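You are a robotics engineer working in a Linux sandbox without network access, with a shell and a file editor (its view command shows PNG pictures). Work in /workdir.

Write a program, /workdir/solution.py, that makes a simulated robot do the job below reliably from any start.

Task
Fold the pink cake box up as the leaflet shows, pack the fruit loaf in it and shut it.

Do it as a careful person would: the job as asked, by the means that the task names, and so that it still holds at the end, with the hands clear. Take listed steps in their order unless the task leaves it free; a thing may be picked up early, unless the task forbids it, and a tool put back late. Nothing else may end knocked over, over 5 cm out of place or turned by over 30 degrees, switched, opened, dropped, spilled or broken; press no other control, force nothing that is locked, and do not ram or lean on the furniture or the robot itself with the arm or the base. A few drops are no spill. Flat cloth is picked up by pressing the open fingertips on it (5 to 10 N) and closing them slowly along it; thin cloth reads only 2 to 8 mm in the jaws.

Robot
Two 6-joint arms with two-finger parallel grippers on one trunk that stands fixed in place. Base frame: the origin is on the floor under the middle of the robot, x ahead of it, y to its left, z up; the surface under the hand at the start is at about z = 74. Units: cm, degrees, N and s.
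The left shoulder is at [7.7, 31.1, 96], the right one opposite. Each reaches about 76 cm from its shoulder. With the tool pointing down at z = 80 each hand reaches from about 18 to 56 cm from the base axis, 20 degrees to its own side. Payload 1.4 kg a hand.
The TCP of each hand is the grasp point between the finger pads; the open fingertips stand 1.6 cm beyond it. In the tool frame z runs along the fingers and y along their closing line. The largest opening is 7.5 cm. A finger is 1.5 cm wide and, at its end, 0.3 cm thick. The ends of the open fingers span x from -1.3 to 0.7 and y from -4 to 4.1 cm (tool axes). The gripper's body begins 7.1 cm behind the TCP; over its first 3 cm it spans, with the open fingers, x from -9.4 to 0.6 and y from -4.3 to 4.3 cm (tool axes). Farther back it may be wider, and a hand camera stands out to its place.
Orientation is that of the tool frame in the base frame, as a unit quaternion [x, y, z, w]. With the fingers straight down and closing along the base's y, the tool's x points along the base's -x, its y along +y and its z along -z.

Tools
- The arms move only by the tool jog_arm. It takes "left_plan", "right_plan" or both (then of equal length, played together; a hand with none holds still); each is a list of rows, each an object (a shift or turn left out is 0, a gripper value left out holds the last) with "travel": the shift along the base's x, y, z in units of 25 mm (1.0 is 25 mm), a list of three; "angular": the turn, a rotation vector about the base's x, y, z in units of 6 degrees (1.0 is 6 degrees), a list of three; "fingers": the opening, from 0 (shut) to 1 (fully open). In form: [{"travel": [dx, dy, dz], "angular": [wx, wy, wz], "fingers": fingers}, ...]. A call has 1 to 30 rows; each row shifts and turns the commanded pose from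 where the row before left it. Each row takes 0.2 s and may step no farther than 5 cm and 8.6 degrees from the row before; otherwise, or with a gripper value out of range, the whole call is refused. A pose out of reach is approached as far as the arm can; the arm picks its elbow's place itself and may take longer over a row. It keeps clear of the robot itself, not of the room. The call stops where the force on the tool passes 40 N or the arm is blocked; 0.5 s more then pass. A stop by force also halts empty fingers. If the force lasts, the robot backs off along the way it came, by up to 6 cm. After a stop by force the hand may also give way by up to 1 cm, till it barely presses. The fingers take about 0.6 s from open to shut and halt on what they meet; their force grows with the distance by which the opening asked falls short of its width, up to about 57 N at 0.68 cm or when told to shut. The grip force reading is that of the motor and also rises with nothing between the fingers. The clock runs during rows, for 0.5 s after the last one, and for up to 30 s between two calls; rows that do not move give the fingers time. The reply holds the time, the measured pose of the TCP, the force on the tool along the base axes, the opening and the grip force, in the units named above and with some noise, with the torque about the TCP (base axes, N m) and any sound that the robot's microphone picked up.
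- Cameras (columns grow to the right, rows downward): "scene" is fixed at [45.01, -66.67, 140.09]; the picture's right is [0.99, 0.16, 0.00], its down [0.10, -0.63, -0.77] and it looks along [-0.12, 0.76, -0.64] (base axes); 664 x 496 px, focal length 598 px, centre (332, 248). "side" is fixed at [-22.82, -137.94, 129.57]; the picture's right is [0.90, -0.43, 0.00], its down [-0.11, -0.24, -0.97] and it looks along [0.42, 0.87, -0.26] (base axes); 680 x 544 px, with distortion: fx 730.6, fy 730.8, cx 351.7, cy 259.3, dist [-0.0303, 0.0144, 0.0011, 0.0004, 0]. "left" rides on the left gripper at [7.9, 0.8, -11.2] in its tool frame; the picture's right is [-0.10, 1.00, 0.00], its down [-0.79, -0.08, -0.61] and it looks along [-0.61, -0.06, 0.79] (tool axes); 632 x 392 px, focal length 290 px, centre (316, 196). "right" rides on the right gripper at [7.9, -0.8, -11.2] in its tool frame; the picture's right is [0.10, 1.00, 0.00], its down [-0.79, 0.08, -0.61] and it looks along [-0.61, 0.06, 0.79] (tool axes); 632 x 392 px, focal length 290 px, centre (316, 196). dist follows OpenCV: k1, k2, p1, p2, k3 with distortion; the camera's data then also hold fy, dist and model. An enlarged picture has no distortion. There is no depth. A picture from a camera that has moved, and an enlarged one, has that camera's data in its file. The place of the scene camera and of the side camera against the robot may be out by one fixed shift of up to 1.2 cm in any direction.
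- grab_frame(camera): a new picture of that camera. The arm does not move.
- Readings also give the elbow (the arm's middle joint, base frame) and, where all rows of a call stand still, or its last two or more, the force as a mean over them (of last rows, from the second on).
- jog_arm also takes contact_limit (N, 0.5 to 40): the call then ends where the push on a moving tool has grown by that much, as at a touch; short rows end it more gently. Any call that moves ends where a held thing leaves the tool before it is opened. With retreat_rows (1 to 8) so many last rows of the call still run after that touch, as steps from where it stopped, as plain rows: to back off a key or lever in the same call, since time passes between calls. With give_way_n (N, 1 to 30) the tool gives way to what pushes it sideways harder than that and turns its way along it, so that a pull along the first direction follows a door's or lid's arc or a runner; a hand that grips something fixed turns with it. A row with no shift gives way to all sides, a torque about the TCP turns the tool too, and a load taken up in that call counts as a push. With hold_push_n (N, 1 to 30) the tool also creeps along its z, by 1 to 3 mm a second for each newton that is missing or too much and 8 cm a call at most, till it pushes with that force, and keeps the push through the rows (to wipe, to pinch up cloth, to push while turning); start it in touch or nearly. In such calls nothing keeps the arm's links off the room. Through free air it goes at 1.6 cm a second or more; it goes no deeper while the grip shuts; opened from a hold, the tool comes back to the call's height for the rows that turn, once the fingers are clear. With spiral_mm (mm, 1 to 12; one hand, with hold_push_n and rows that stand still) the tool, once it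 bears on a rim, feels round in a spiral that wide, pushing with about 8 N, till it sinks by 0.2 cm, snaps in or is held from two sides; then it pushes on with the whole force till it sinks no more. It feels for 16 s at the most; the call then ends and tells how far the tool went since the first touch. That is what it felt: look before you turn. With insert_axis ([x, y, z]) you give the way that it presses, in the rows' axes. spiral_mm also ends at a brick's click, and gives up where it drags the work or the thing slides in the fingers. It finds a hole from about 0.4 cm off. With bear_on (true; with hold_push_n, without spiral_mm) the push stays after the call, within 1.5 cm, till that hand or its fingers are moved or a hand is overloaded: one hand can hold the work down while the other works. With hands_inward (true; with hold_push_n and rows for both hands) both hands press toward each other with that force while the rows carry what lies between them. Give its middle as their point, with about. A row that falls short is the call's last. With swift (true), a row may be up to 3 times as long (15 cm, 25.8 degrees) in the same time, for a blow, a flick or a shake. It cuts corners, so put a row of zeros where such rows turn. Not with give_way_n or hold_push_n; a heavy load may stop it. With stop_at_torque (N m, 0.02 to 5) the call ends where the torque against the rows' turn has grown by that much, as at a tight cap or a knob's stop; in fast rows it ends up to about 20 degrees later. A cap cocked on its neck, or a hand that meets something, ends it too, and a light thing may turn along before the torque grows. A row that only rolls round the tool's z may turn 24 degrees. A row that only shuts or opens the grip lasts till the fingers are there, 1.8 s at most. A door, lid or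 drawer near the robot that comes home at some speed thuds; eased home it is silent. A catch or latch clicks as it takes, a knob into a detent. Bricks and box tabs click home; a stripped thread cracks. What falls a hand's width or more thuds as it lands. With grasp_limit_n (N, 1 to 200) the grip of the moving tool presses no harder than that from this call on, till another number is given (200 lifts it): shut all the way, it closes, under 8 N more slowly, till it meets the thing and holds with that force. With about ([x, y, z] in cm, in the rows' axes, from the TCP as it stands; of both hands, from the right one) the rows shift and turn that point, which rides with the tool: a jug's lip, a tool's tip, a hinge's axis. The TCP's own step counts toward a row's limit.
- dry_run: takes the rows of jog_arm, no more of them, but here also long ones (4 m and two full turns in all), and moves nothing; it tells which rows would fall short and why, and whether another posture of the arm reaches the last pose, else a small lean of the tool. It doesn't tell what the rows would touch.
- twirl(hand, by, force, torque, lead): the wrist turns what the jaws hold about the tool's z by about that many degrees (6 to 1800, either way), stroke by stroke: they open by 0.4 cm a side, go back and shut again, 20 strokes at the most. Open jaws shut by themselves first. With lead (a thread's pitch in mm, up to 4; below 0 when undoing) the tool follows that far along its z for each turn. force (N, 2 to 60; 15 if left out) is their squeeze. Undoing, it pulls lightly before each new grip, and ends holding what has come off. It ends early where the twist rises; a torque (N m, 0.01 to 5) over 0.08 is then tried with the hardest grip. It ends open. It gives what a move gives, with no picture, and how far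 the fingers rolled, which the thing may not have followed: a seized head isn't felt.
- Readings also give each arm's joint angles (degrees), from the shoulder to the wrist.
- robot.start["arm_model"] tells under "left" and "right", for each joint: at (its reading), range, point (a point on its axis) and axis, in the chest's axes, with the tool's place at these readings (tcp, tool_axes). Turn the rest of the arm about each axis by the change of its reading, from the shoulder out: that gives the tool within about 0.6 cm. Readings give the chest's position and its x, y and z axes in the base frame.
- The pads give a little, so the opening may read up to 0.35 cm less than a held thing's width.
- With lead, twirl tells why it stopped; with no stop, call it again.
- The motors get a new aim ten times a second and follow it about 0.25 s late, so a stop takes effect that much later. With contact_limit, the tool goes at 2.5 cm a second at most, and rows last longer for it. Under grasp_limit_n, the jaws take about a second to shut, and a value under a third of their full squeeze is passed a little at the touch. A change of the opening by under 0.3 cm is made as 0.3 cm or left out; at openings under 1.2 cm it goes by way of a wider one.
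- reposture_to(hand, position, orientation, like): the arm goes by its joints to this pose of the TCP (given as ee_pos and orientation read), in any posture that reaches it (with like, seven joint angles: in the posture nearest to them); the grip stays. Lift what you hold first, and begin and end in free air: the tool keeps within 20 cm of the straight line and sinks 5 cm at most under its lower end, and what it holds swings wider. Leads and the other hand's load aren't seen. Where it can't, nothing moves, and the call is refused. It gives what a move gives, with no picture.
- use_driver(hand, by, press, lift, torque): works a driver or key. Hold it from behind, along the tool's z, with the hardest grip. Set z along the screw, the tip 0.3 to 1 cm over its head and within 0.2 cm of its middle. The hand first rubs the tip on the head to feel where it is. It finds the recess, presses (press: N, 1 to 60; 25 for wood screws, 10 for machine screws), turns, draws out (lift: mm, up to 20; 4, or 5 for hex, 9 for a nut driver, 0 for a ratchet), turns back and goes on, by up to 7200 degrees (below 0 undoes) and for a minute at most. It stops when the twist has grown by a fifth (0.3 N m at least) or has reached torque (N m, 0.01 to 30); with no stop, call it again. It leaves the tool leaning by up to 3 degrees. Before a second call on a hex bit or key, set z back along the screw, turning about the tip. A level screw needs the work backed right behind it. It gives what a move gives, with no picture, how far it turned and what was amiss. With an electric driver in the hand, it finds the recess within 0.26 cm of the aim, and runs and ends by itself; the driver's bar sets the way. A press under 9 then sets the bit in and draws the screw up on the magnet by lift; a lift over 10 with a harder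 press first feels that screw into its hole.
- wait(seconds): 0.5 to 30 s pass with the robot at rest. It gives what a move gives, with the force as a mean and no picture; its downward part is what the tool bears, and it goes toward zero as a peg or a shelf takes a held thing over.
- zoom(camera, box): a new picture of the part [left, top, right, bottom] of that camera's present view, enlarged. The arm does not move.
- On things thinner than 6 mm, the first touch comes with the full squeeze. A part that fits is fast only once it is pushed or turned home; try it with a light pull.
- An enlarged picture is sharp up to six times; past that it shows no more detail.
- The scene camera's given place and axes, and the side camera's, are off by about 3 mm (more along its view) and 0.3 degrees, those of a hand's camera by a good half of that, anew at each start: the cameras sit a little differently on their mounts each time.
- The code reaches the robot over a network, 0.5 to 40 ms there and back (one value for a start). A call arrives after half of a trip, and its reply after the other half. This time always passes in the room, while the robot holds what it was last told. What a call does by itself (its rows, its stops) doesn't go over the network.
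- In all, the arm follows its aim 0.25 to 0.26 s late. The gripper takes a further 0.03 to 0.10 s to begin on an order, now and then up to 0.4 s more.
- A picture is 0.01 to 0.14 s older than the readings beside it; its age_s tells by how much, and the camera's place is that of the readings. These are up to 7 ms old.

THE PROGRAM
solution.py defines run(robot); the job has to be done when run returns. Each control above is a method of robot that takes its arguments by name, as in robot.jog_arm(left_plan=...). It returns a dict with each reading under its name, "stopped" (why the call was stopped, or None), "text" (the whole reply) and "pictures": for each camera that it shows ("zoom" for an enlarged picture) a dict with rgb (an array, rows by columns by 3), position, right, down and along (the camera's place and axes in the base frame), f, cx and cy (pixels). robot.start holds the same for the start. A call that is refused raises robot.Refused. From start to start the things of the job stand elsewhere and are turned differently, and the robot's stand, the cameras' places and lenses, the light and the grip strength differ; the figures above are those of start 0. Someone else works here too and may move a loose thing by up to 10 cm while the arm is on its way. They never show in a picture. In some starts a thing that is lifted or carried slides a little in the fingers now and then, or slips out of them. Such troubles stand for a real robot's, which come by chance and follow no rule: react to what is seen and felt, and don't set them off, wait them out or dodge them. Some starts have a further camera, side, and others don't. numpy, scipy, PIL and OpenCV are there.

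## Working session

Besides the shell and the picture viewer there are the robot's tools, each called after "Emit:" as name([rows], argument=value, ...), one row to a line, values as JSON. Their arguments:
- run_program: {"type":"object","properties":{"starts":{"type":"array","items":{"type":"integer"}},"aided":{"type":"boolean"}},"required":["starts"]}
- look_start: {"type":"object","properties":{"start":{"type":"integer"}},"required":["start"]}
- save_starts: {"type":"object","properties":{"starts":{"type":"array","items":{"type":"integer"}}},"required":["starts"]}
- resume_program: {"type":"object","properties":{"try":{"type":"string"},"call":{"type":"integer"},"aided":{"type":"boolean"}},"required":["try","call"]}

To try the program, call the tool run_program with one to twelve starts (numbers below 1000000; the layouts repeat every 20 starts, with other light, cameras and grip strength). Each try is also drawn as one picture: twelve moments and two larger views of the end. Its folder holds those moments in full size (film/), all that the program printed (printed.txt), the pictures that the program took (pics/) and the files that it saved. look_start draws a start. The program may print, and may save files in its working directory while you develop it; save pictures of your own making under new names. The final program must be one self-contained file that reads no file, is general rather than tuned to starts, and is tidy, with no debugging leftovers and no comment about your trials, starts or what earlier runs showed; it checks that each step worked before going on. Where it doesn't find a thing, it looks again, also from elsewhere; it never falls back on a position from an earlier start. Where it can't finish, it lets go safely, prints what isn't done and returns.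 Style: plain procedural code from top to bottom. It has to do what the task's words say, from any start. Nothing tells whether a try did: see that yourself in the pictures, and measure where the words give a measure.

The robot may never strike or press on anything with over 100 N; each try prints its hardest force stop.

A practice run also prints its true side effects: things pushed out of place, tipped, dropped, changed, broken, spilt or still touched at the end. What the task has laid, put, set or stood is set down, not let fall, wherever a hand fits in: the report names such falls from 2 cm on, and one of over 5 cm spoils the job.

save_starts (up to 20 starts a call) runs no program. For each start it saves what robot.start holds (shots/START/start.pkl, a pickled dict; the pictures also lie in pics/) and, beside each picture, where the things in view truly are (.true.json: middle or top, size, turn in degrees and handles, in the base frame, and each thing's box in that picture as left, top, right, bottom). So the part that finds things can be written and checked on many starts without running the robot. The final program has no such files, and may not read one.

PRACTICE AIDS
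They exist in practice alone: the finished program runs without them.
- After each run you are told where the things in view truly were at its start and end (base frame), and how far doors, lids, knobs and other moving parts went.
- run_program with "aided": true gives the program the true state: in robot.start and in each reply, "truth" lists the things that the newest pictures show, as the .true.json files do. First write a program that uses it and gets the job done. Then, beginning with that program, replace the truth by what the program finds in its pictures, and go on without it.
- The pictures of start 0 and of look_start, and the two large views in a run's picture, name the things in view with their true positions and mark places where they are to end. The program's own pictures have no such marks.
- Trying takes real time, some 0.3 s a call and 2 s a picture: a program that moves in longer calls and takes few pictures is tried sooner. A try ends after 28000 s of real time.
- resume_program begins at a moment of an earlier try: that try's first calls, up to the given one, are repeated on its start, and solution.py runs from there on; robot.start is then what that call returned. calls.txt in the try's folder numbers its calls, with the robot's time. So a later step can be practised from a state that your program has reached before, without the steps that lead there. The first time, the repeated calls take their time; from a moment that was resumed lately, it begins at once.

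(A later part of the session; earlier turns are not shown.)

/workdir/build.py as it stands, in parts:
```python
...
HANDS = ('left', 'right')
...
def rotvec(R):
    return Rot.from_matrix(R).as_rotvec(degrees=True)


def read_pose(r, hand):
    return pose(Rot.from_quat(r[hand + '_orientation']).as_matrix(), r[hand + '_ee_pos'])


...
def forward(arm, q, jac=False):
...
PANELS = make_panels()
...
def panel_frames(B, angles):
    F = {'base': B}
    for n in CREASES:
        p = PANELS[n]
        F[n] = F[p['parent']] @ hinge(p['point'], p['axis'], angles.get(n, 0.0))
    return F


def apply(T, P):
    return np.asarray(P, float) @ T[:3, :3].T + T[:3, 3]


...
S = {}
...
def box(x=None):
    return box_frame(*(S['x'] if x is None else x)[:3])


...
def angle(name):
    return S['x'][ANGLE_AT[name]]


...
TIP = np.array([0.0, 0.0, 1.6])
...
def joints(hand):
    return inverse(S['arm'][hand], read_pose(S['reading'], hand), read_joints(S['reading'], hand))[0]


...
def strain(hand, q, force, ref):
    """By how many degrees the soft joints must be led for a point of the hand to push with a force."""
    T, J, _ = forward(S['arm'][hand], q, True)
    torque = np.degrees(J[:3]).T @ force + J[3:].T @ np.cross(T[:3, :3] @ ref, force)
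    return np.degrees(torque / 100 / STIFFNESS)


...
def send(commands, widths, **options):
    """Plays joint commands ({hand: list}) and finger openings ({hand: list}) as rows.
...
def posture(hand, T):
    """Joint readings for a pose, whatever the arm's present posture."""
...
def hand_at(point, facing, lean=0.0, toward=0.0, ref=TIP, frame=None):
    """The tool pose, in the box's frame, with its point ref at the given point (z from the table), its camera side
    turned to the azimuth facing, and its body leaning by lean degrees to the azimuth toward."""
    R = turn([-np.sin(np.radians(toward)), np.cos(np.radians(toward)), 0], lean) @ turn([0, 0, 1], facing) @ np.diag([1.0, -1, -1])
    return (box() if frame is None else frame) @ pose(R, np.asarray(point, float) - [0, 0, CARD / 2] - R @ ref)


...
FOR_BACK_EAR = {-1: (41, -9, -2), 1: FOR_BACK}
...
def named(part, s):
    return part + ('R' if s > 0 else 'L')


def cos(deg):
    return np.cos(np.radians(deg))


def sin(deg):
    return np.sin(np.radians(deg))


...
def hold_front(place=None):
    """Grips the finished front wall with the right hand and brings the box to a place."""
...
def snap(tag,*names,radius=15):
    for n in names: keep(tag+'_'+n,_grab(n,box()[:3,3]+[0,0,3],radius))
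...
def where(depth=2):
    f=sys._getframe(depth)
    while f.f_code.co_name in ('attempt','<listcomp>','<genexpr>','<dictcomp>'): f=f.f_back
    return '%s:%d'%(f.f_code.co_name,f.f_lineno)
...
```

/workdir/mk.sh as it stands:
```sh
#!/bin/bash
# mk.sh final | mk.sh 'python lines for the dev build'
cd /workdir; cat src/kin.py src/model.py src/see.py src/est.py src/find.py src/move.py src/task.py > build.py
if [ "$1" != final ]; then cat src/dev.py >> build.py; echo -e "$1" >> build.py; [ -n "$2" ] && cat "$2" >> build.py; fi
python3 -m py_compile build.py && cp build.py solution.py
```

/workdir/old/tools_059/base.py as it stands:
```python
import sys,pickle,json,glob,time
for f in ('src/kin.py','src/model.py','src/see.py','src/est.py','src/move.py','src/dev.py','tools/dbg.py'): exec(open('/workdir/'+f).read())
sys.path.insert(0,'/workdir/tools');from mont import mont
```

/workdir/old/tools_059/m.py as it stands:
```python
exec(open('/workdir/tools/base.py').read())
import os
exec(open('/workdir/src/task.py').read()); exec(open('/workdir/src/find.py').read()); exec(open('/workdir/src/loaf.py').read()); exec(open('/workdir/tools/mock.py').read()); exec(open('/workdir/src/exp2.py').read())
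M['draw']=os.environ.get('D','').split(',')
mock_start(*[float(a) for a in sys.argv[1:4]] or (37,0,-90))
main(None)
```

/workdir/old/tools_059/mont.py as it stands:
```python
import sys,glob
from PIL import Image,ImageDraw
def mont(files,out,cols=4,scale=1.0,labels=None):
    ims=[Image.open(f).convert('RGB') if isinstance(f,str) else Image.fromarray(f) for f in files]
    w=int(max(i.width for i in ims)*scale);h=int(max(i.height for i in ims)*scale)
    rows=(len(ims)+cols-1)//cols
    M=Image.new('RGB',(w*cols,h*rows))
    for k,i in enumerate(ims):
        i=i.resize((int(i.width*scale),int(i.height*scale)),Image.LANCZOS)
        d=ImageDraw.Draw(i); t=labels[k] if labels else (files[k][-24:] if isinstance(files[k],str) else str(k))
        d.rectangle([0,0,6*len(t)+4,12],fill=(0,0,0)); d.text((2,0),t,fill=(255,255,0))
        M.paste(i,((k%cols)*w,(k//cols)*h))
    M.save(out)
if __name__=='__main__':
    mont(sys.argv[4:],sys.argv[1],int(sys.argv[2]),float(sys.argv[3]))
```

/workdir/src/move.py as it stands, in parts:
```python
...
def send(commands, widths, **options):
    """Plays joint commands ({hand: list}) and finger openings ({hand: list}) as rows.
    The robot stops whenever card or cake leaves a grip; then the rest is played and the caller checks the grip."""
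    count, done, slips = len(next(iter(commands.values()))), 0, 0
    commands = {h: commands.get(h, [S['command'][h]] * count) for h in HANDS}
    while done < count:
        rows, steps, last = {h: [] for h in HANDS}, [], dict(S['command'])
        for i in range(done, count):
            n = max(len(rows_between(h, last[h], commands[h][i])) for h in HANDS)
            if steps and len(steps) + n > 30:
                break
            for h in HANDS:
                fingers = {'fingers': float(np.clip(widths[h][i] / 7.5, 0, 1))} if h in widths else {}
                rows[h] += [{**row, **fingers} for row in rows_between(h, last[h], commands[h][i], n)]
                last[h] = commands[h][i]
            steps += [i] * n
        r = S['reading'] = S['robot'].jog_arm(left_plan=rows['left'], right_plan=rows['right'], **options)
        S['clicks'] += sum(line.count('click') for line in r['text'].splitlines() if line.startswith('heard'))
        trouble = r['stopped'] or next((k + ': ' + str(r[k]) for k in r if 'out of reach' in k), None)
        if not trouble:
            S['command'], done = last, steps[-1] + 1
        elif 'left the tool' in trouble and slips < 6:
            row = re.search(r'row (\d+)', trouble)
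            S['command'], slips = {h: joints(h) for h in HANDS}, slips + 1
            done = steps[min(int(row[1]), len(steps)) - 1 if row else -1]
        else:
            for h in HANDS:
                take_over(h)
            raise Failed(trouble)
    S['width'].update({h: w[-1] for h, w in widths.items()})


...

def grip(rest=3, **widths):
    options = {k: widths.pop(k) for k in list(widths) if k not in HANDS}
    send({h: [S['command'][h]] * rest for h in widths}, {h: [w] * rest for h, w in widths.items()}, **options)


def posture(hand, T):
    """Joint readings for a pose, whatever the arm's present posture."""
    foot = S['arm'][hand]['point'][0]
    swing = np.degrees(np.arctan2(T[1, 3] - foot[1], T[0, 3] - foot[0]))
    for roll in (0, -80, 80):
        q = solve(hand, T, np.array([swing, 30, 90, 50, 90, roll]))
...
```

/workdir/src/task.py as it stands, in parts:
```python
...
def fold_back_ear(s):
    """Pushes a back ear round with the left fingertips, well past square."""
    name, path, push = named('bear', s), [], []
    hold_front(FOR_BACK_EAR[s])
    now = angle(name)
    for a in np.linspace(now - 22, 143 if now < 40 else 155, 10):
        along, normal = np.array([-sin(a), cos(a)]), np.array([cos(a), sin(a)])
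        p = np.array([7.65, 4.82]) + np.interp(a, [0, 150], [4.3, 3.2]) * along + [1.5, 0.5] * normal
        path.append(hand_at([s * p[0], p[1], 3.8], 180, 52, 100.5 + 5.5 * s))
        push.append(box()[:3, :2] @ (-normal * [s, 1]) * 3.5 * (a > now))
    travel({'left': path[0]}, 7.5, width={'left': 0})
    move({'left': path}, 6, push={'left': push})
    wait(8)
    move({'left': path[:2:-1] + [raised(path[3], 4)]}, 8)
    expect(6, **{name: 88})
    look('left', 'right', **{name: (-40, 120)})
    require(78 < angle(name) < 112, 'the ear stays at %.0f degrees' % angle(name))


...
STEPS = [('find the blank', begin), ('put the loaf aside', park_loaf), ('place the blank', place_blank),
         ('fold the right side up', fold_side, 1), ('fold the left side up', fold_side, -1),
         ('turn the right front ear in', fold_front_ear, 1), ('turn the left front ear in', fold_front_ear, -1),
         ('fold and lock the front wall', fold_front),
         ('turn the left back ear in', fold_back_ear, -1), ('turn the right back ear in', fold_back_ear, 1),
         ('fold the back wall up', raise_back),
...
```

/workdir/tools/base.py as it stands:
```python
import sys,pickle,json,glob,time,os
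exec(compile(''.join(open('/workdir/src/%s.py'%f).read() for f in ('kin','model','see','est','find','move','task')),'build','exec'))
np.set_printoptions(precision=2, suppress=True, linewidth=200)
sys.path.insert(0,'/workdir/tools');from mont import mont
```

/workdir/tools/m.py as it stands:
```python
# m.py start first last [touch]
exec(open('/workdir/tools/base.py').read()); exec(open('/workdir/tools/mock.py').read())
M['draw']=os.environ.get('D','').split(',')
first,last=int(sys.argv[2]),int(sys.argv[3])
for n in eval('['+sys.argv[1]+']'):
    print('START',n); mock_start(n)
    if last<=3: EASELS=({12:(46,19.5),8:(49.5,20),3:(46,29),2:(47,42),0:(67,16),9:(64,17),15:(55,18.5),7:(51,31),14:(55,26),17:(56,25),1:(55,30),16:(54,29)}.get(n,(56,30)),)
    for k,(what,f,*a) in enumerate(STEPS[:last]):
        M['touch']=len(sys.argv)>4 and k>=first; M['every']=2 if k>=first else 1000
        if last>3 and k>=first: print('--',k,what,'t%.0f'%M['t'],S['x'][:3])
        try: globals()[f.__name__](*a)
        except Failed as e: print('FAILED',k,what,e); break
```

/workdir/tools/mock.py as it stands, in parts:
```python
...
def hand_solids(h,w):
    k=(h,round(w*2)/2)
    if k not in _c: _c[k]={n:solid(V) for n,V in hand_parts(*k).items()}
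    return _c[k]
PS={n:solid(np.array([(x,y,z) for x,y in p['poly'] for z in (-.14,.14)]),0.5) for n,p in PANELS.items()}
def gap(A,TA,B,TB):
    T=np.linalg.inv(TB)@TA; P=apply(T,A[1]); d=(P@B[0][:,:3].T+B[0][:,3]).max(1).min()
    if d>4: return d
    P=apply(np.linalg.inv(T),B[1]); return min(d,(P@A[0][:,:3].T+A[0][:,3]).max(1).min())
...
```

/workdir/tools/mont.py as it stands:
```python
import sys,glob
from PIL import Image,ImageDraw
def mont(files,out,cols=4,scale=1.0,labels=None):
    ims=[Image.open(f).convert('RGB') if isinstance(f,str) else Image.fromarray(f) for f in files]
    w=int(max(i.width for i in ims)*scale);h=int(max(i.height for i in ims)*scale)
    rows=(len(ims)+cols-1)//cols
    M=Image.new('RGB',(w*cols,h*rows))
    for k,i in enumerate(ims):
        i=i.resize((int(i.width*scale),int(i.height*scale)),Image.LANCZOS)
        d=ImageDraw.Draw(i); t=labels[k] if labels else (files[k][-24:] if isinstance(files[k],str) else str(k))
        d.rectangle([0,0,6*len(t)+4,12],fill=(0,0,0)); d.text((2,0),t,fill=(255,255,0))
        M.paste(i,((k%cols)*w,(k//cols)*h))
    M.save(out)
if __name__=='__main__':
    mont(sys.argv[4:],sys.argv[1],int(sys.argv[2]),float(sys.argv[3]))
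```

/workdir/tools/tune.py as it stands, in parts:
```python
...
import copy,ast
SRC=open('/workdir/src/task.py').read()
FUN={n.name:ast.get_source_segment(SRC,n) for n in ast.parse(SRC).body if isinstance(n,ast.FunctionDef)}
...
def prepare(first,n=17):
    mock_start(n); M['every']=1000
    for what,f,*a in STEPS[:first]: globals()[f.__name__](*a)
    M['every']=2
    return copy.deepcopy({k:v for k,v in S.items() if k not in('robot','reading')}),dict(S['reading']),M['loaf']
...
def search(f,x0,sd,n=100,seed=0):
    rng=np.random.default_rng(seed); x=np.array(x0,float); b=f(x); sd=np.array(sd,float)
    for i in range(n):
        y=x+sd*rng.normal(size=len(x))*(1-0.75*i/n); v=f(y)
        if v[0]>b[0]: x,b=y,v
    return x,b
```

```bash
cd /workdir && cat runs/074_start8/log.txt | cut -c1-200  | sed 's/  */ /g'
```

```text
RESUME (np.float64(0.13000000000000078), '/workdir/runs/069_start8/cp_5.pkl', 5)
STEP 5 x #123 t221
 go t224.2 q [28.2 31.8 83. 69.2 92.4 18.7] cmd-q [-0.2 0.2 -0. -0.2 -0.4 -0.7] dp [ 0.1 0. -0.1] dr [-0.4 0.2 -0.4] F [-0.7, 0.0, 1.0]
 go t225.9 q [31.7 28.7 87.1 65.2 95.9 22.6] cmd-q [ 0.3 -1.7 0.9 -1.2 1.1 0.4] dp [ 0.2 -0. 0.6] dr [-0.2 -2.3 0.1] F [6.0, -3.1, -0.5]
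 go t227.6 q [28.3 30.5 84.6 67.5 93.2 18.5] cmd-q [-0.3 1.5 -1.6 1.5 -1.2 -0.5] dp [-0.1 -0.1 -0.1] dr [-0.5 1.8 -0.2] F [-6.5, 2.5, -1.3]
 go t229.4 q [24.5 35.7 79. 73.2 88.4 13.8] cmd-q [-0.5 1.3 -1. 0.8 -1.4 -0.8] dp [-0. -0.1 -0.3] dr [-0.9 1.7 -0.1] F [-7.6, 3.0, -0.2]
 go t231.1 q [27.7 34. 81.8 70.5 90.8 17.2] cmd-q [ 0.3 -2. 1.2 -1.5 1.2 0.8] dp [ 0.3 -0. 0.5] dr [ 0.1 -2.6 0.4] F [6.5, -2.4, 0.1]
j4 sweep
 go t233.0 q [26.6 45.2 59.4 72.9 91.9 16.1] cmd-q [-0.6 1.8 -1.4 1.1 1.1 -1.1] dp [ 0.3 0.8 -0.7] dr [ 1.6 0.9 -0.5] F [-8.7, 4.0, -1.8]
 go t234.9 q [26.6 45.9 58.4 76.2 92. 15.7] cmd-q [-0.6 1.1 -0.4 0.8 1. -0.7] dp [ 0.1 0.8 -0.6] dr [ 1.5 0.9 -0.1] F [-6.8, 3.4, -2.2]
 go t236.8 q [26.4 45.7 58.7 78.6 92.1 15.7] cmd-q [-0.4 1.3 -0.7 1.4 0.9 -0.7] dp [-0.1 0.7 -0.5] dr [ 1.6 1.4 -0.3] F [-3.2, 1.1, -1.0]
 go t238.8 q [26.3 45.6 58.9 81.2 92.2 15.5] cmd-q [-0.3 1.4 -0.9 1.8 0.8 -0.5] dp [-0.2 0.6 -0.4] dr [ 1.6 1.7 -0.3] F [-0.8, 0.2, 0.2]
 go t240.7 q [26.2 45.9 58.5 84.6 92.2 15.4] cmd-q [-0.2 1.1 -0.5 1.4 0.8 -0.4] dp [-0.2 0.6 -0.3] dr [ 1.5 1.4 -0.3] F [-1.7, 0.9, -0.6]
 go t243.4 q [27.7 33.4 82.7 70. 91.9 17.4] cmd-q [ 0.3 -1.4 0.3 -1. 0.1 0.6] dp [ 0.3 -0.4 0.6] dr [-0.9 -2. 0.2] F [5.7, -2.7, -0.5]
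 go t245.1 q [31.7 29. 86.6 65.8 95.9 22.6] cmd-q [ 0.3 -2. 1.4 -1.8 1.1 0.4] dp [ 0.2 -0. 0.5] dr [-0.3 -2.6 0.1] F [5.2, -3.5, 1.4]
 go t246.9 q [28.4 30.4 84.5 67.9 93.3 18.9] cmd-q [-0.4 1.6 -1.5 1.1 -1.3 -0.9] dp [ 0.1 -0.1 -0.3] dr [-0.6 1.7 -0.5] F [-6.7, 2.9, -1.7]
 go t248.6 q [24.3 35.6 79.1 72.9 88.2 13.7] cmd-q [-0.3 1.4 -1.1 1.1 -1.2 -0.7] dp [-0.1 -0.1 -0.2] dr [-0.6 1.8 -0.2] F [-6.0, 1.6, -0.5]
 go t250.3 q [27.5 33.8 82. 70.4 90.7 17.4] cmd-q [ 0.5 -1.8 1. -1.4 1.3 0.6] dp [ 0.3 -0.1 0.5] dr [ 0.2 -2.5 0. ] F [5.5, -2.5, 0.9]
reach sweep
 go t253.0 q [27.7 51.4 53.2 70.4 80.4 6.8] cmd-q [ 0.3 2.6 -3.2 -0.4 -1.4 -0.8] dp [ 0.7 -1. -0.7] dr [-1.7 -0.4 -1.1] F [-8.0, 4.9, -1.5]
 go t255.8 q [27.8 57.9 39.5 72.2 80.2 7. ] cmd-q [ 0.2 1.1 0.5 -2.2 -1.2 -1. ] dp [ 0.3 -0.6 -1. ] dr [-1.3 -0.3 -1.4] F [-7.6, 3.4, -0.9]
 go t258.5 q [27.8 61.7 31.7 71.9 80. 6.7] cmd-q [ 0.2 1.3 0.3 -1.9 -1. -0.7] dp [ 0.2 -0.6 -1.2] dr [-0.9 -0. -1.1] F [-4.9, 2.4, 0.7]
 go t261.2 q [27.8 65.6 24.2 71.8 79.9 6.6] cmd-q [ 0.2 0.4 1.8 -1.8 -0.9 -0.6] dp [-0.1 -0.4 -1.1] dr [-0.5 0.6 -1. ] F [3.1, -1.1, 1.0]
 go t263.9 q [27.9 69.9 17.5 72. 80. 6.8] cmd-q [ 0.1 -0.9 2.5 -2. -1. -0.8] dp [-0. -0.4 -0.2] dr [-0.8 -0.1 -1.2] F [0.8, -1.7, 0.2]
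 go t266.7 q [27.9 70.3 16.7 70. 80. 6.8] cmd-q [ 0.1 1.2 -1.7 -0. -1. -0.8] dp [ 0.1 -0.4 -0.3] dr [-0.8 -0.3 -1.2] F [1.8, -0.2, -0.4]
back
 go t268.8 q [27.9 64.2 30.1 68.1 80.1 6.7] cmd-q [ 0.1 1.8 -4.1 1.9 -1.1 -0.7] dp [ 0.1 -0.5 0.3] dr [-1. -0.1 -1.1] F [-8.8, 4.4, -2.4]
 go t270.7 q [27.9 59. 42.3 68.6 80.1 6.6] cmd-q [ 0.1 -0. -2.3 1.4 -1.1 -0.6] dp [ 0.1 -0.5 1.1] dr [-1.4 -0.5 -0.9] F [-5.7, 2.5, -1.6]
 go t272.6 q [27.9 55.9 49.7 68.6 80.1 6.6] cmd-q [ 0.1 -1.9 0.3 1.4 -1.1 -0.6] dp [-0.6 -0.1 1.5] dr [-1.1 0.3 -0.8] F [7.6, -3.9, 0.3]
 go t275.4 q [27.7 34. 81.5 68.3 90.9 17.3] cmd-q [ 0.3 -2. 1.5 0.7 1.1 0.7] dp [-0.7 0.5 0.7] dr [ 1.1 -0.4 0.3] F [5.7, -1.7, 0.5]
 go t277.1 q [31.5 28.7 86.8 65.5 95.7 22.1] cmd-q [ 0.5 -1.7 1.2 -1.5 1.3 0.9] dp [ 0.2 -0.1 0.4] dr [ 0. -2.4 0.4] F [5.4, -2.6, 0.6]
 go t278.8 q [28.2 30.4 84.6 67.7 93.2 18.5] cmd-q [-0.2 1.6 -1.6 1.3 -1.2 -0.5] dp [ 0. -0.2 -0.2] dr [-0.5 1.7 -0.2] F [-6.2, 2.2, -1.4]
 go t280.5 q [24.4 35.2 79.8 72.5 88.5 13.6] cmd-q [-0.4 1.8 -1.8 1.5 -1.5 -0.6] dp [ 0. -0.2 -0.2] dr [-0.8 1.9 0. ] F [-5.9, 1.4, -0.5]
 go t282.2 q [27.8 33.8 81.9 70.3 90.8 17.2] cmd-q [ 0.2 -1.8 1.1 -1.3 1.2 0.8] dp [0.3 0. 0.5] dr [ 0.1 -2.4 0.5] F [6.2, -2.6, 0.2]
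STOP 6 #152 t282
END back 0 bearL -10 bearR -12 fearL -10 fearR -12 flap 0 front 0 inner 0 lid -0 sideL 86 sideR 87 top 0 wingL 0 wingR 0 box [ 39.4 -0.2 -93. ] loaf [ 50.7 -25.3 -180. 1.5] t282
```

```bash
cd /workdir && cat > /tmp/x.py <<'E'
def show(tag):
    q=joints('left'); r=S['reading']; C=forward(S['arm']['left'],S['command']['left']); T=read_pose(r,'left')
    print(tag,'t%.1f'%r['clock'],'q',q.round(1),'cmd-q',(S['command']['left']-q).round(1),'dp',(C[:3,3]-T[:3,3]).round(1),'dr',rotvec(C[:3,:3]@T[:3,:3].T).round(1),'F',r['left_force'],'w',r['left_width'])
def go(c,n=8):
    try: send({'left':list(np.linspace(S['command']['left'],c,n+1)[1:])+[np.array(c,float)]*3},{})
    except Failed as e: print(e)
    show('  go')
def probe():
    c=S['command']['left'].copy()
    for sg in (1,-1):
        go(c+sg*np.array([4,-5,5,-5,5,5]),3); go(c,3)
_grip=grip
def grip(*a,**k):
    if k.get('left')==3:
        go(S['command']['left']+[0,0,0,0.5,0,0.5],1)
        keep=dict(S['command'])
        try: _grip(*a,**k)
        except Failed as e:
            print(S['reading']['text'][-700:]); S['command']=keep; show('failed')
            go(S['command']['left'],1)
            go([37,-3,134,4,75,-19]); go([45,5,110,30,85,30]); probe(); raise SystemExit
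    else: _grip(*a,**k)
E
./mk.sh "DEV.update(retry=False,stop=13,resume=69)" /tmp/x.py
```

```text
(no output)
```

Emit:
resume_program(try="069_start13", call=299, aided=true)

```text
start 13: the program ran to its end; ended at 609 s after 24 calls; force stops 0; side effects: cake box front is still touched; cake box inner is still touched; picture: runs/075_start13/film.png
truly, at the start (base frame, cm): pink cake box middle [40.8, 23.2, 74.1], turned 28.0 degrees; fruit loaf middle [42.0, -4.2, 75.5], turned -97.0 degrees; pink cake box inside top [40.7, 23.4, 74.3], turned 28.0 degrees; pink cake box left back ear middle [28.1, 25.2, 74.1], turned to 0.0 degrees (shut 90.0, open 0.0); pink cake box left lid wing middle [25.6, 32.5, 74.1], turned to 0.0 degrees (shut 90.0, open 0.0); pink cake box back wall middle [37.1, 30.1, 74.1], turned to -0.0 degrees (shut 90.0, open 0.0); pink cake box left side middle [31.8, 18.3, 74.1], turned to -0.0 degrees (shut 90.0, open 0.0); pink cake box lid middle [33.6, 36.5, 74.1], turned to -0.0 degrees (shut 90.0, open 0.0); pink cake box lid flap middle [30.4, 42.5, 74.1], turned to -0.0 degrees (shut 90.0, open 0.0); pink cake box left front ear middle [35.5, 11.5, 74.1], turned to -0.0 degrees (shut 90.0, open 0.0); pink cake box right lid wing middle [41.4, 41.0, 74.1], turned to 0.0 degrees (shut 90.0, open 0.0); pink cake box right back ear middle [46.2, 35.0, 74.1], turned to 0.0 degrees (shut 90.0, open 0.0); pink cake box front wall middle [44.6, 16.4, 74.1], turned to -0.0 degrees (shut 90.0, open 0.0); pink cake box right side middle [49.9, 28.2, 74.1], turned to -0.0 degrees (shut 90.0, open 0.0); pink cake box wall top middle [46.0, 13.7, 74.1], turned to -0.0 degrees (shut 90.0, open 0.0); pink cake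 box inner wall middle [47.4, 11.1, 74.1], turned to 0.0 degrees (shut 90.0, open 0.0)
truly, at the end (base frame, cm): pink cake box middle [38.0, -13.1, 74.3], turned 31.0 degrees; fruit loaf middle [49.4, -25.9, 75.5], turned -180.0 degrees; pink cake box inside top [37.9, -12.9, 74.4], turned 31.0 degrees; pink cake box wall top middle [40.5, -17.2, 79.6], turned to 89.4 degrees (shut 90.0, open 0.0); pink cake box left front ear middle [36.4, -19.7, 76.9], turned to 89.6 degrees (shut 90.0, open 0.0); pink cake box inner wall middle [40.3, -17.0, 76.9], turned to 91.1 degrees (shut 90.0, open 0.0); pink cake box front wall middle [40.7, -17.5, 76.9], turned to 89.5 degrees (shut 90.0, open 0.0); pink cake box left side middle [31.4, -17.1, 76.8], turned to 89.3 degrees (shut 90.0, open 0.0); pink cake box right front ear middle [44.6, -14.8, 77.0], turned to 89.6 degrees (shut 90.0, open 0.0); pink cake box left back ear middle [31.4, -11.4, 76.9], turned to 88.9 degrees (shut 90.0, open 0.0); pink cake box lid flap middle [28.4, 2.6, 84.6], turned to -7.6 degrees (shut 90.0, open 0.0); pink cake box right side middle [44.6, -9.1, 77.0], turned to 89.3 degrees (shut 90.0, open 0.0); pink cake box right back ear middle [39.5, -6.3, 77.0], turned to 85.6 degrees (shut 90.0, open 0.0); pink cake box back wall middle [34.3, -6.9, 75.9], turned to 38.5 degrees (shut 90.0, open 0.0); pink cake box right lid wing middle [37.8, 0.8, 82.1], turned to 91.9 degrees (shut 90.0, open 0.0); pink cake box lid middle [31.3, -2.0, 80.5], turned to 0.7 degrees (shut 90.0, open 0.0)
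truly, parts that move: pink cake box left back ear turns from 90 (shut) to 0 (open) degrees: 0 at the start, 0 to 88.9 on the way, 88.9 at the end; pink cake box left lid wing turns from 90 (shut) to 0 (open) degrees: 0 at the start, 0 to 92.3 on the way, 92.3 at the end; pink cake box back wall turns from 90 (shut) to 0 (open) degrees: -0 at the start, -0 to 46 on the way, 38.5 at the end; pink cake box left side turns from 90 (shut) to 0 (open) degrees: -0 at the start, -0 to 89.3 on the way, 89.3 at the end; pink cake box lid turns from 90 (shut) to 0 (open) degrees: -0 at the start, -2.8 to 3.1 on the way, 0.7 at the end; pink cake box lid flap turns from 90 (shut) to 0 (open) degrees: -0 at the start, -15.7 to -0 on the way, -7.6 at the end; pink cake box left front ear turns from 90 (shut) to 0 (open) degrees: -0 at the start, -0 to 89.6 on the way, 89.6 at the end; pink cake box right lid wing turns from 90 (shut) to 0 (open) degrees: 0 at the start, 0 to 156.8 on the way, 91.9 at the end
```

```bash
cd /workdir && tail -n +10 runs/075_start13/log.txt | cut -c1-260  | sed 's/  */ /g'
```

```text
 m fold_wing:1243 #312 t582 back 37 flap -15 lid 3 wingR 156 | box [37.8 -13.2 30. ] | l tip [3.9 12.8 8.2] off [-0.3 -0.1 -0. ] F [-0. -0. 3.] w 0.20
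 w fold_wing:1244 #313 t590 
 m fold_wing:1245 #314 t593 back 38 flap -8 lid 2 wingR 93 | box [37.9 -13.2 31. ] | l tip [7.3 11.2 10.2] off [0.2 -0.3 0.4] F [-2. 5. 2.] w 0.20
 go t594.3 q [ 40. 14.7 127.6 -8.6 77.5 -16.2] cmd-q [-0.3 1.5 -1. 2. -1.2 1.3] dp [-0.4 0.1 -0.9] dr [0.5 3.2 0.4] F [-3.1, 2.7, 2.1] w 0.2
 NOTE 316 left hand out of reach, approached as far as the arm can: row 1 (row 1: the arm can't take that pose from this posture; short by 0.0 cm and 3.0 degrees)
 g grip:1639 #316 t596 | l tip [7.3 11.2 10.3] off [0. 0. 0.] F [0. -1. 1.] w 3.00
f reach, approached as far as the arm can: row 1 (row 1: the arm can't take that pose from this posture; short by 0.0 cm and 3.0 degrees)
right_ee_pos: [38.2, -18.42, 78.99]
right_orientation: [-0.272, 0.962, 0.004, 0.004]
right_force: [-3.4, -0.6, 0.3]
right_mean force: [-2.89, -1.36, 0.78]
right_torque: [-0.06, 0.05, -0.01]
right_width: 0.88
right_gripper_force: 52.0
right_joint angles: [20.9, 36.0, 0.0, 102.2, 41.2, 89.6, -10.7]
right_elbow: [22.38, -23.7, 117.39]
left joints allow a turn about the tool's z of: [100.0, -140.0]
right joints allow a turn about the tool's z of: [130.0, -110.0]
chest position: [0.02, -0.0, 96.01]
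chest axes: [[1.0, 0.0, 0.0], [0.0, 1.0, 0.0], [0.0, 0.0, 1.0]]
failed t595.7 q [ 40.1 14.6 127.6 -8.6 77.6 -16.2] cmd-q [-0.4 1.6 -1. 2.1 -1.3 1.3] dp [-0.4 0.2 -1. ] dr [0.4 3.4 0.4] F [1.0, -0.7, 0.8] w 3.0
 go t597.0 q [ 40.1 14.6 127.6 -8.6 77.6 -16.2] cmd-q [-0.4 1.6 -1. 2.1 -1.3 1.3] dp [-0.4 0.2 -1. ] dr [0.4 3.4 0.4] F [-0.4, 1.4, -0.7] w 3.0
 go t599.7 q [ 38. -3. 136. -1.5 77. -19.2] cmd-q [-1. 0. -2. 5.5 -2. 0.2] dp [-0.6 0.6 -0.1] dr [ 1. 3.7 -0.3] F [2.9, -4.0, 0.5] w 3.0
 go t602.5 q [ 45.8 2.9 112.3 27.9 87.1 28.2] cmd-q [-0.8 2.1 -2.3 2.1 -2.1 1.8] dp [ 0.1 -0.3 -0.2] dr [-0.5 3.4 1.1] F [-3.6, 5.0, -1.3] w 3.0
 go t604.2 q [ 50.3 0.9 114.7 25.3 92.7 33.4] cmd-q [-1.3 -0.9 0.3 -0.3 -2.7 1.6] dp [0. 0. 0.6] dr [-2.7 1.8 0.8] F [3.1, -3.3, 0.9] w 3.0
 go t605.9 q [ 47. 3.2 112.5 27.4 89.1 30. ] cmd-q [-2. 1.8 -2.5 2.6 -4.1 0. ] dp [0.2 0. 0.1] dr [-0.9 3.7 -0.4] F [-3.8, 2.7, -2.1] w 3.0
 go t607.6 q [ 42.5 7.7 107.9 32.2 83.8 25. ] cmd-q [-1.5 2.3 -2.9 2.8 -3.8 -0. ] dp [ 0.1 -0.2 0. ] dr [-1. 3.8 -0.5] F [-4.7, 3.0, -3.2] w 3.0
 go t609.4 q [ 45.8 5.5 110. 30.1 86.9 28.1] cmd-q [-0.8 -0.5 0. -0.1 -1.9 1.9] dp [-0.1 -0.1 0.5] dr [-2.2 1.6 1.3] F [3.8, -3.5, 0.8] w 3.0
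```

```bash
cd /workdir && grep -h -E "m fold_back_ear" runs/068*/log.txt runs/069*/log.txt runs/065*/log.txt | awk 'NR%2==1' | cut -c1-190; python3 - <<'E'
import re
p='/workdir/src/move.py'; s=open(p).read()
s=s.replace('''def grip(rest=3, **widths):
    options = {k: widths.pop(k) for k in list(widths) if k not in HANDS}
    send({h: [S['command'][h]] * rest for h in widths}, {h: [w] * rest for h, w in widths.items()}, **options)
''','''def grip(rest=3, **widths):
    """Sets the openings of hands that stand still. Before a hand opens, its arm stops straining."""
    options = {k: widths.pop(k) for k in list(widths) if k not in HANDS}
    slack = {h: [joints(h)] for h, w in widths.items() if w > S['width'][h]}
    if slack:
        send(slack, {})
    for h in slack:
        S['way'][h], S['strain'][h], S['push'][h] = np.zeros(6), np.zeros(6), np.zeros(3)
    send({h: [S['command'][h]] * rest for h in widths}, {h: [w] * rest for h, w in widths.items()}, **options)
''')
s=s.replace('''        if not trouble:
            S['command'], done = last, steps[-1] + 1
        elif 'left the tool' in trouble and slips < 6:
            row = re.search(r'row (\\d+)', trouble)
            S['command'], slips = {h: joints(h) for h in HANDS}, slips + 1
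            done = steps[min(int(row[1]), len(steps)) - 1 if row else -1]
        else:
''','''        if not trouble:
            S['command'], done = last, steps[-1] + 1
            continue
        row = re.search(r'row (\\d+)', trouble)
        done = steps[min(int(row[1]), len(steps)) - 1 if row else -1]
        behind = max(np.linalg.norm(forward(S['arm'][h], commands[h][done])[:3, 3] - r[h + '_ee_pos']) for h in HANDS)
        if 'left the tool' in trouble and stops < 6 or 'was blocked;' in trouble and behind < 2.5 and not stops:
            S['command'], stops = {h: joints(h) for h in HANDS}, stops + 1
        else:
''').replace("count, done, slips =","count, done, stops =").replace('''    The robot stops whenever card or cake leaves a grip; then the rest is played and the caller checks the grip."""''','''    The robot stops whenever card or cake leaves a grip, or a soft arm sways about its aim; then the rest is played
    and the caller checks the outcome."""''')
open(p,'w').write(s)
E
cat > /tmp/x.py <<'E'
_move1=move
def move(paths,*a,**k):
    if where().startswith('fold_back_ear') and 'push' in k:
        P,F=paths['left'],k['push']['left']
        snap('a','right','left',radius=12)
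        for i in range(1,10):
            _move1({'left':P[i]},6,push={'left':F[i]})
            if i in (2,4,6,9): snap('p%d'%i,'right')
    else: _move1(paths,*a,**k)
E
./mk.sh "DEV.update(retry=False,stop=10,resume=69)" /tmp/x.py
```

```text
 m fold_back_ear:1191 #268 t460 bearL 148 | l tip [-5.3 1.9 4.6] off [-0.8 -0.6 0.8] F [3. 0. 0.] w 0.00
 m fold_back_ear:1191 #281 t485 bearR 142 | box [36.5 -11.3 -1. ] | l tip [6. 2.3 5.3] off [1.6 -0.3 1.5] F [-5. 4. 2.] w 0.00
 m fold_back_ear:1191 #243 t440 bearL 150 | box [41.6 -9.1 -2. ] | l tip [-5.5 1.9 4.6] off [-1. -0.6 0.8] F [2. 0. -1.] w 0.00
 m fold_back_ear:1191 #253 t462 bearR 144 | box [36.6 -11.8 0. ] | l tip [5.9 2.4 4.6] off [1.4 -0.1 0.8] F [-5. 5. 2.] w 0.00
 m fold_back_ear:1191 #274 t475 bearL 152 | l tip [-5.2 1.6 4.8] off [-0.7 -0.9 1. ] F [4. -1. -1.] w 0.00
 m fold_back_ear:1191 #286 t500 bearR 148 | box [36.6 -10.9 -1. ] | l tip [6.2 1.9 5.3] off [1.7 -0.6 1.5] F [-4. 3. 3.] w 0.00
 m fold_back_ear:1191 #193 t346 bearL 152 | box [40.5 -9.9 -3. ] | l tip [-5.5 1.9 4.3] off [-1. -0.7 0.5] F [4. 0. -0.] w 0.00
 m fold_back_ear:1191 #204 t370 bearR 78 | box [35.5 -11.7 1. ] | l tip [6.4 1.9 5.4] off [1.9 -0.6 1.6] F [-3. 4. 2.] w 0.00
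 m fold_back_ear:1191 #236 t411 bearL 160 | box [41.3 -9.2 -2. ] | l tip [-5.5 1.7 4.5] off [-1. -0.8 0.7] F [5. -1. -1.] w 0.00
 m fold_back_ear:1191 #249 t436 bearR 148 | box [34.8 -11.6 -1. ] | l tip [6.2 1.7 5.4] off [1.7 -0.8 1.6] F [-4. 4. 2.] w 0.00
 m fold_back_ear:1198 #219 t394 bearL 153 | l tip [-5.6 2.2 4. ] off [-1.1 -0.3 0.2] F [5. -0. -1.] w 0.00
 m fold_back_ear:1198 #226 t414 bearR 155 | l tip [5.6 2. 5.1] off [1.1 -0.5 1.3] F [-6. 3. 3.] w 0.00
```

Emit:
resume_program(try="069_start17", call=197, aided=true)

```text
start 17: the program ran to its end; ended at 387 s after 28 calls; force stops 0; side effects: cake box front is still touched; cake box inner is still touched; picture: runs/076_start17/film.png
truly, at the start (base frame, cm): pink cake box middle [37.4, 1.9, 74.1], turned -100.0 degrees; fruit loaf middle [40.1, -21.6, 75.5], turned -105.0 degrees; pink cake box inside top [37.5, 1.9, 74.3], turned -100.0 degrees; pink cake box right side middle [35.6, -8.2, 74.1], turned to -0.0 degrees (shut 90.0, open 0.0); pink cake box right back ear middle [43.2, -9.6, 74.1], turned to 0.0 degrees (shut 90.0, open 0.0); pink cake box right front ear middle [27.9, -6.8, 74.1], turned to -0.0 degrees (shut 90.0, open 0.0); pink cake box right lid wing middle [50.9, -9.6, 74.1], turned to 0.0 degrees (shut 90.0, open 0.0); cake box leaflet middle [65.9, 44.6, 87.3], turned -92.0 degrees; pink cake box back wall middle [45.1, 0.5, 74.1], turned to -0.0 degrees (shut 90.0, open 0.0); pink cake box front wall middle [29.7, 3.3, 74.1], turned to -0.0 degrees (shut 90.0, open 0.0); pink cake box lid middle [52.3, -0.7, 74.1], turned to -0.0 degrees (shut 90.0, open 0.0); pink cake box wall top middle [26.7, 3.8, 74.1], turned to -0.0 degrees (shut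 90.0, open 0.0); pink cake box inner wall middle [23.8, 4.4, 74.1], turned to -0.0 degrees (shut 90.0, open 0.0); pink cake box lid flap middle [59.0, -1.9, 74.1], turned to -0.0 degrees (shut 90.0, open 0.0); pink cake box left front ear middle [31.6, 13.4, 74.1], turned to -0.0 degrees (shut 90.0, open 0.0); pink cake box left side middle [39.2, 12.1, 74.1], turned to -0.0 degrees (shut 90.0, open 0.0)
truly, at the end (base frame, cm): pink cake box middle [35.4, -11.6, 74.2], turned 1.0 degrees; fruit loaf middle [49.1, -25.5, 75.5], turned -180.0 degrees; pink cake box inside top [35.4, -11.5, 74.3], turned 1.0 degrees; pink cake box wall top middle [35.5, -16.5, 79.5], turned to 91.5 degrees (shut 90.0, open 0.0); pink cake box left front ear middle [30.7, -16.6, 76.8], turned to 89.6 degrees (shut 90.0, open 0.0); pink cake box front wall middle [35.5, -16.8, 76.8], turned to 89.5 degrees (shut 90.0, open 0.0); pink cake box inner wall middle [35.5, -16.2, 76.8], turned to 89.0 degrees (shut 90.0, open 0.0); pink cake box right back ear middle [42.0, -3.9, 76.8], turned to 17.0 degrees (shut 90.0, open 0.0); pink cake box left side middle [27.7, -11.8, 76.8], turned to 89.7 degrees (shut 90.0, open 0.0); pink cake box right front ear middle [40.1, -16.4, 76.8], turned to 89.6 degrees (shut 90.0, open 0.0); pink cake box left back ear middle [30.6, -6.9, 76.8], turned to 90.6 degrees (shut 90.0, open 0.0); pink cake box right lid wing middle [44.1, 3.9, 74.2], turned to 0.4 degrees (shut 90.0, open 0.0); pink cake box back wall middle [35.3, -3.8, 74.2], turned to -0.0 degrees (shut 90.0, open 0.0); pink cake box right side middle [43.0, -11.5, 76.9], turned to 90.9 degrees (shut 90.0, open 0.0); pink cake box lid middle [35.1, 3.5, 74.2], turned to 0.0 degrees (shut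 90.0, open 0.0); pink cake box lid flap middle [35.0, 10.3, 74.2], turned to 0.1 degrees (shut 90.0, open 0.0)
truly, parts that move: pink cake box right side turns from 90 (shut) to 0 (open) degrees: -0 at the start, -0 to 143.1 on the way, 90.9 at the end; pink cake box right back ear turns from 90 (shut) to 0 (open) degrees: 0 at the start, -18.9 to 135.6 on the way, 17 at the end; pink cake box right front ear turns from 90 (shut) to 0 (open) degrees: -0 at the start, -19 to 148.3 on the way, 89.6 at the end; pink cake box right lid wing turns from 90 (shut) to 0 (open) degrees: 0 at the start, 0 to 0.4 on the way, 0.4 at the end; pink cake box back wall turns from 90 (shut) to 0 (open) degrees: -0 at the start, -0.4 to 0.7 on the way, -0 at the end; pink cake box front wall turns from 90 (shut) to 0 (open) degrees: -0 at the start, -0.1 to 91.4 on the way, 89.5 at the end; pink cake box lid turns from 90 (shut) to 0 (open) degrees: -0 at the start, -0 to 0.3 on the way, 0 at the end; pink cake box wall top turns from 90 (shut) to 0 (open) degrees: -0 at the start, -0 to 97.7 on the way, 91.5 at the end
```

```bash
cd /workdir && cat runs/076_start17/log.txt | cut -c1-200  | sed 's/  */ /g'; python3 tools/mont.py v/a.png 3 0.75 runs/076_start17/s00[2-7]*
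```

```text
RESUME (np.float64(0.09009999999998922), '/workdir/runs/069_start17/cp_9.pkl', 9)
STEP 9 turn the right back ear in #197 t358
 m move:1640 #198 t359 | box [35.9 -11.8 0. ] | loaf [49.1 -25.5 -180. 1.5] | r tip [-6.9 -7.2 3.4] off [0.2 -0. 0. ] F [3. 2. -1.] w 0.88
LOOK 1 hold_front:994 #200 agree 125/125 err [0.4 1. 0.1] cpu 0.2
 t fold_back_ear:1199 #203 t364 
 m move:1638 #206 t366 bearR -4 | l tip [9.6 9. 3.1] off [-0.3 0. -0.7] F [5. -3. -2.] w 0.00
 m move:1638 #207 t367 bearR 18 | box [35.5 -11.7 1. ] | l tip [6.7 9.2 2.5] off [-1.8 0.1 -1.3] F [5. -2. -2.] w 0.00
 m move:1638 #209 t368 bearR 37 | l tip [5.2 8.6 2.7] off [-1.9 -0.1 -1.1] F [5. -1. -3.] w 0.00
 m move:1638 #210 t369 bearR 57 | l tip [4.1 7.4 3.2] off [-1.7 -0.5 -0.6] F [5. -1. -3.] w 0.00
 m move:1638 #212 t370 bearR 74 | l tip [3.6 6. 3.6] off [-1.2 -0.8 -0.2] F [4. -1. -2.] w 0.00
 m move:1638 #213 t371 bearR 88 | l tip [3.4 4.9 3.6] off [-0.7 -0.7 -0.2] F [2. 1. 2.] w 0.00
 m move:1638 #215 t372 bearR 109 | l tip [4.3 3.8 4.3] off [0.4 -0.6 0.5] F [-3. 3. 3.] w 0.00
 m move:1638 #216 t373 bearR 136 | l tip [5.1 2.7 5.1] off [1.1 -0.7 1.3] F [-5. 4. 3.] w 0.00
 m move:1638 #217 t374 bearR 72 | l tip [6.6 1.8 5.5] off [2.1 -0.7 1.7] F [-3. 3. 2.] w 0.00
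 w fold_back_ear:1201 #219 t383 bearR 70
 m move:1640 #220 t386 bearR 17 | l tip [6.8 8.6 7.6] off [-0.3 -0.1 -0.2] F [-1. -1. -3.] w 0.00
LOOK 8 fold_back_ear:1204 #222 agree 73/76 76/79 err [ 0.6 0.9 -0.5] cpu 1.1
TROUBLE fold_back_ear (1,) the ear stays at 19 degrees #222
```

View /workdir/v/a.png

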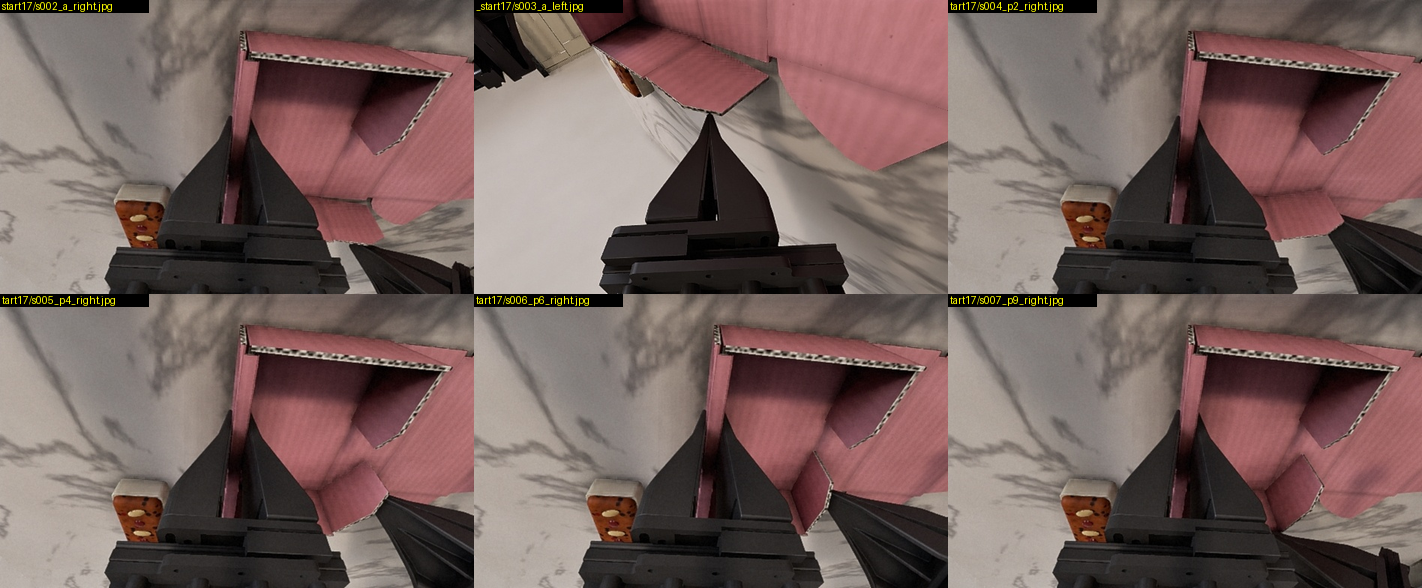

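```bash
cd /workdir && cat > /tmp/w.py <<'E'
exec(open('/workdir/tools/tune.py').read())
prepare(8)
for s in (-1,1):
    hold_front(FOR_BACK_EAR[s]); now=-10
    for a in np.linspace(now-22,143,10):
        along, normal = np.array([-sin(a), cos(a)]), np.array([cos(a), sin(a)])
        p = np.array([7.65, 4.82]) + np.interp(a, [0, 150], [4.3, 3.2]) * along + [1.5, 0.5] * normal
        T=hand_at([s * p[0], p[1], 3.8], 180, 52, 100.5 + 5.5 * s); q=posture('left',T)
        f=box()[:3, :2] @ (-normal * [s, 1]) * 3.5
        d=(apply(forward(S['arm']['left'],q+strain('left',q,f,TIP)),TIP)-apply(T,TIP))@box()[:3,:3]
        F=panel_frames(box(),{named('side',s):90,named('bear',s):a}); g=min((gap(A,T,PS[n],F[n]),m,n) for m,A in hand_solids('left',0).items() for n in (named('bear',s),named('side',s)))
        print(s,round(a),p.round(1),d.round(1),q.round(0),g)
print(PANELS['bearR']['poly'],PANELS['sideR']['poly'])
E
python3 /tmp/w.py; python3 tools/m.py 17 3 16 | head -60
```

```text
-1 -32 [11.2  8.2] [2.  0.4 0. ] [ 30.  34. 134. -22.  49.  42.] (np.float64(-0.34921322846638336), 'f+1', 'bearL')
-1 -13 [10.   8.9] [2.4 0.1 0.4] [ 28.  34. 132. -19.  48.  39.] (np.float64(-0.35026584598028077), 'f+1', 'bearL')
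-1 7 [8.6 9.1] [ 2.5 -0.2  0.7] [ 27.  36. 128. -16.  47.  38.] (np.float64(-0.32101115531101904), 'f+1', 'bearL')
-1 26 [7.2 8.7] [ 2.2 -0.4  0.9] [ 26.  38. 124. -14.  47.  37.] (np.float64(-0.22666774785290666), 'f+1', 'bearL')
-1 46 [5.9 7.9] [ 1.7 -0.7  1. ] [ 27.  39. 120. -12.  47.  38.] (np.float64(-0.0136726563417644), 'f-1', 'bearL')
-1 65 [4.8 6.9] [ 1.  -0.9  1. ] [ 27.  41. 116. -10.  47.  39.] (np.float64(0.041908231064243684), 'f-1', 'bearL')
-1 85 [4.1 5.7] [ 0.2 -1.   0.9] [ 29.  43. 113. -10.  48.  40.] (np.float64(0.13426414528733177), 'f-1', 'bearL')
-1 104 [3.9 4.4] [-0.6 -1.   0.7] [ 30.  44. 111. -10.  49.  41.] (np.float64(0.07175218178484044), 'f-1', 'bearL')
-1 124 [4.  3.4] [-1.4 -0.8  0.4] [ 31.  44. 110. -10.  49.  43.] (np.float64(0.1579812699803419), 'f-1', 'bearL')
-1 143 [4.5 2.5] [-2.  -0.6  0.1] [ 33.  44. 111. -12.  50.  44.] (np.float64(0.38831035369689093), 'f-1', 'bearL')
1 -32 [11.2  8.2] [-2.   0.5 -1.2] [24. 50. 96. -6. 53. 38.] (np.float64(-0.27545041712255836), 'f+1', 'bearR')
1 -13 [10.   8.9] [-2.4  0.1 -0.9] [ 24.  48. 101.  -8.  53.  38.] (np.float64(0.03260558041767114), 'f+1', 'bearR')
1 7 [8.6 9.1] [-2.6 -0.3 -0.6] [ 24.  46. 105. -11.  53.  38.] (np.float64(0.4354944207981891), 'f-1', 'bearR')
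1 26 [7.2 8.7] [-2.4 -0.6 -0.3] [ 26.  44. 109. -14.  54.  39.] (np.float64(0.40607413238272294), 'f-1', 'bearR')
1 46 [5.9 7.9] [-1.9 -0.9  0.1] [ 27.  43. 112. -16.  55.  41.] (np.float64(0.23644608405050105), 'f-1', 'bearR')
1 65 [4.8 6.9] [-1.2 -1.1  0.6] [ 29.  43. 113. -18.  56.  43.] (np.float64(0.047599526033141326), 'f-1', 'bearR')
1 85 [4.1 5.7] [-0.4 -1.2  1. ] [ 31.  43. 113. -20.  58.  45.] (np.float64(0.05820156147526301), 'f-1', 'bearR')
1 104 [3.9 4.4] [ 0.5 -1.2  1.3] [ 33.  43. 112. -20.  59.  46.] (np.float64(0.11511269207527297), 'f-1', 'bearR')
1 124 [4.  3.4] [ 1.3 -1.   1.5] [ 34.  44. 110. -19.  60.  47.] (np.float64(0.13721498964890622), 'f-1', 'bearR')
1 143 [4.5 2.5] [ 2.  -0.7  1.5] [ 35.  46. 108. -18.  60.  47.] (np.float64(-0.0038398778173429626), 'f-1', 'bearR')
[[ 7.98  4.85]
 [12.8   4.85]
 [12.8   8.85]
 [11.85 10.83]
 [ 7.98 10.83]] [[ 7.65 -4.85]
 [12.97 -4.85]
 [12.97  4.85]
 [ 7.65  4.85]]
START 17
 take_loaf:1372        t4 easel 1.0 lhand;  
 take_loaf:1382        t6 easel 1.0 lhand;  
 park_loaf:1410        t10 easel 1.0 lhand;  
 put_loaf:1396         t11 easel 1.0 lhand;  
 put_loaf:1399         t12 easel 1.0 lhand;  
 drag:912              t18 easel 0.0 lhand;  
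-- 3 fold the right side up t29 [ 39.   -0.5 -90. ]
 lift_side:1038        t45 Chands 3.5 rail/f+1;  
-- 4 fold the left side up t74 [ 39.   -0.5 -90. ]
 lift_side:1026        t77 easel 1.8 lhand;  
 lift_side:1028        t79 easel 1.8 lhand;  
 press:884             t80 easel 1.8 lhand;  
 press:885             t82 easel 1.8 lhand;  
 lift_side:1031        t83 easel 1.8 lhand;  
 lift_side:1032        t85 easel 1.9 lhand;  
 lift_side:1038        t90 easel 2.3 lhand;  
 lift_side:1039        t91 easel 2.3 lhand;  
 fold_side:1055        t93 easel 1.1 lwrist;  
 survey:1005           t118 easel 2.1 lhand;  
-- 5 turn the right front ear in t118 [ 39.   -0.5 -90. ]
-- 6 turn the left front ear in t157 [ 39.   -0.5 -90. ]
-- 7 fold and lock the front wall t196 [ 39.   -0.5 -90. ]
-- 8 turn the left back ear in t266 [37.5 -5.   0. ]
 slide_held:955        t271 easel 2.2 box;  
-- 9 turn the right back ear in t291 [41. -9. -2.]
-- 10 fold the back wall up t311 [ 36. -11.   0.]
-- 11 fold the left wing in t340 [ 36. -11.   0.]
-- 12 fold the right wing in t381 [ 48.5 -10.   18. ]
 fold_wing:1250        t392 easel 2.5 lwrist;  
-- 13 fold the flap in t416 [ 37. -13.  31.]
-- 14 pack the loaf t453 [33.  -2.3 -3. ]
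-- 15 shut the lid t475 [33.  -2.3 -3. ]
 shut_lid:1338         t522 easel 2.4 lhand;  
```

```bash
cd /workdir && python3 - <<'E'
p='/workdir/src/task.py'; s=open(p).read()
s=s.replace('''    now = angle(name)
    for a in np.linspace(now - 22, 143 if now < 40 else 155, 10):''','''    now, (last, force) = angle(name), (158, 0) if s > 0 else (143, 3.5)
    for a in np.linspace(now - 22, last + 10 * (now > 60), 10):''').replace("(-normal * [s, 1]) * 3.5 * (a > now))","(-normal * [s, 1]) * force * (a > now))")
open(p,'w').write(s)
E
cat > /tmp/x.py <<'E'
_fb=fold_back_ear
def fb(s):
    _fb(s)
    for h in ('left',):
        T=forward(S['arm'][h],S['command'][h]); j=list(S['reading'][h+'_joint angles'])
        print('before',(S['command'][h]-joints(h)).round(1))
        S['command'][h]=S['command'][h]+[1,0,0,2,2,0]; T=forward(S['arm'][h],S['command'][h])
        r=S['reading']=S['robot'].reposture_to(hand=h,position=T[:3,3].tolist(),orientation=Rot.from_matrix(T[:3,:3]).as_quat().tolist(),like=j)
        print(r['text'][-300:],r['clock'],(S['command'][h]-joints(h)).round(1))
        c=S['command'][h].copy()
        for d in (1,0,-1,0):
            send({h:[c+d*np.array([3,-4,-4,4,4,4])]*4},{}); print('probe',(S['command'][h]-joints(h)).round(1))
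STEPS[9]=('x',fb,1)
E
./mk.sh "DEV.update(retry=False,stop=10,resume=69)" /tmp/x.py
```

```text
(no output)
```

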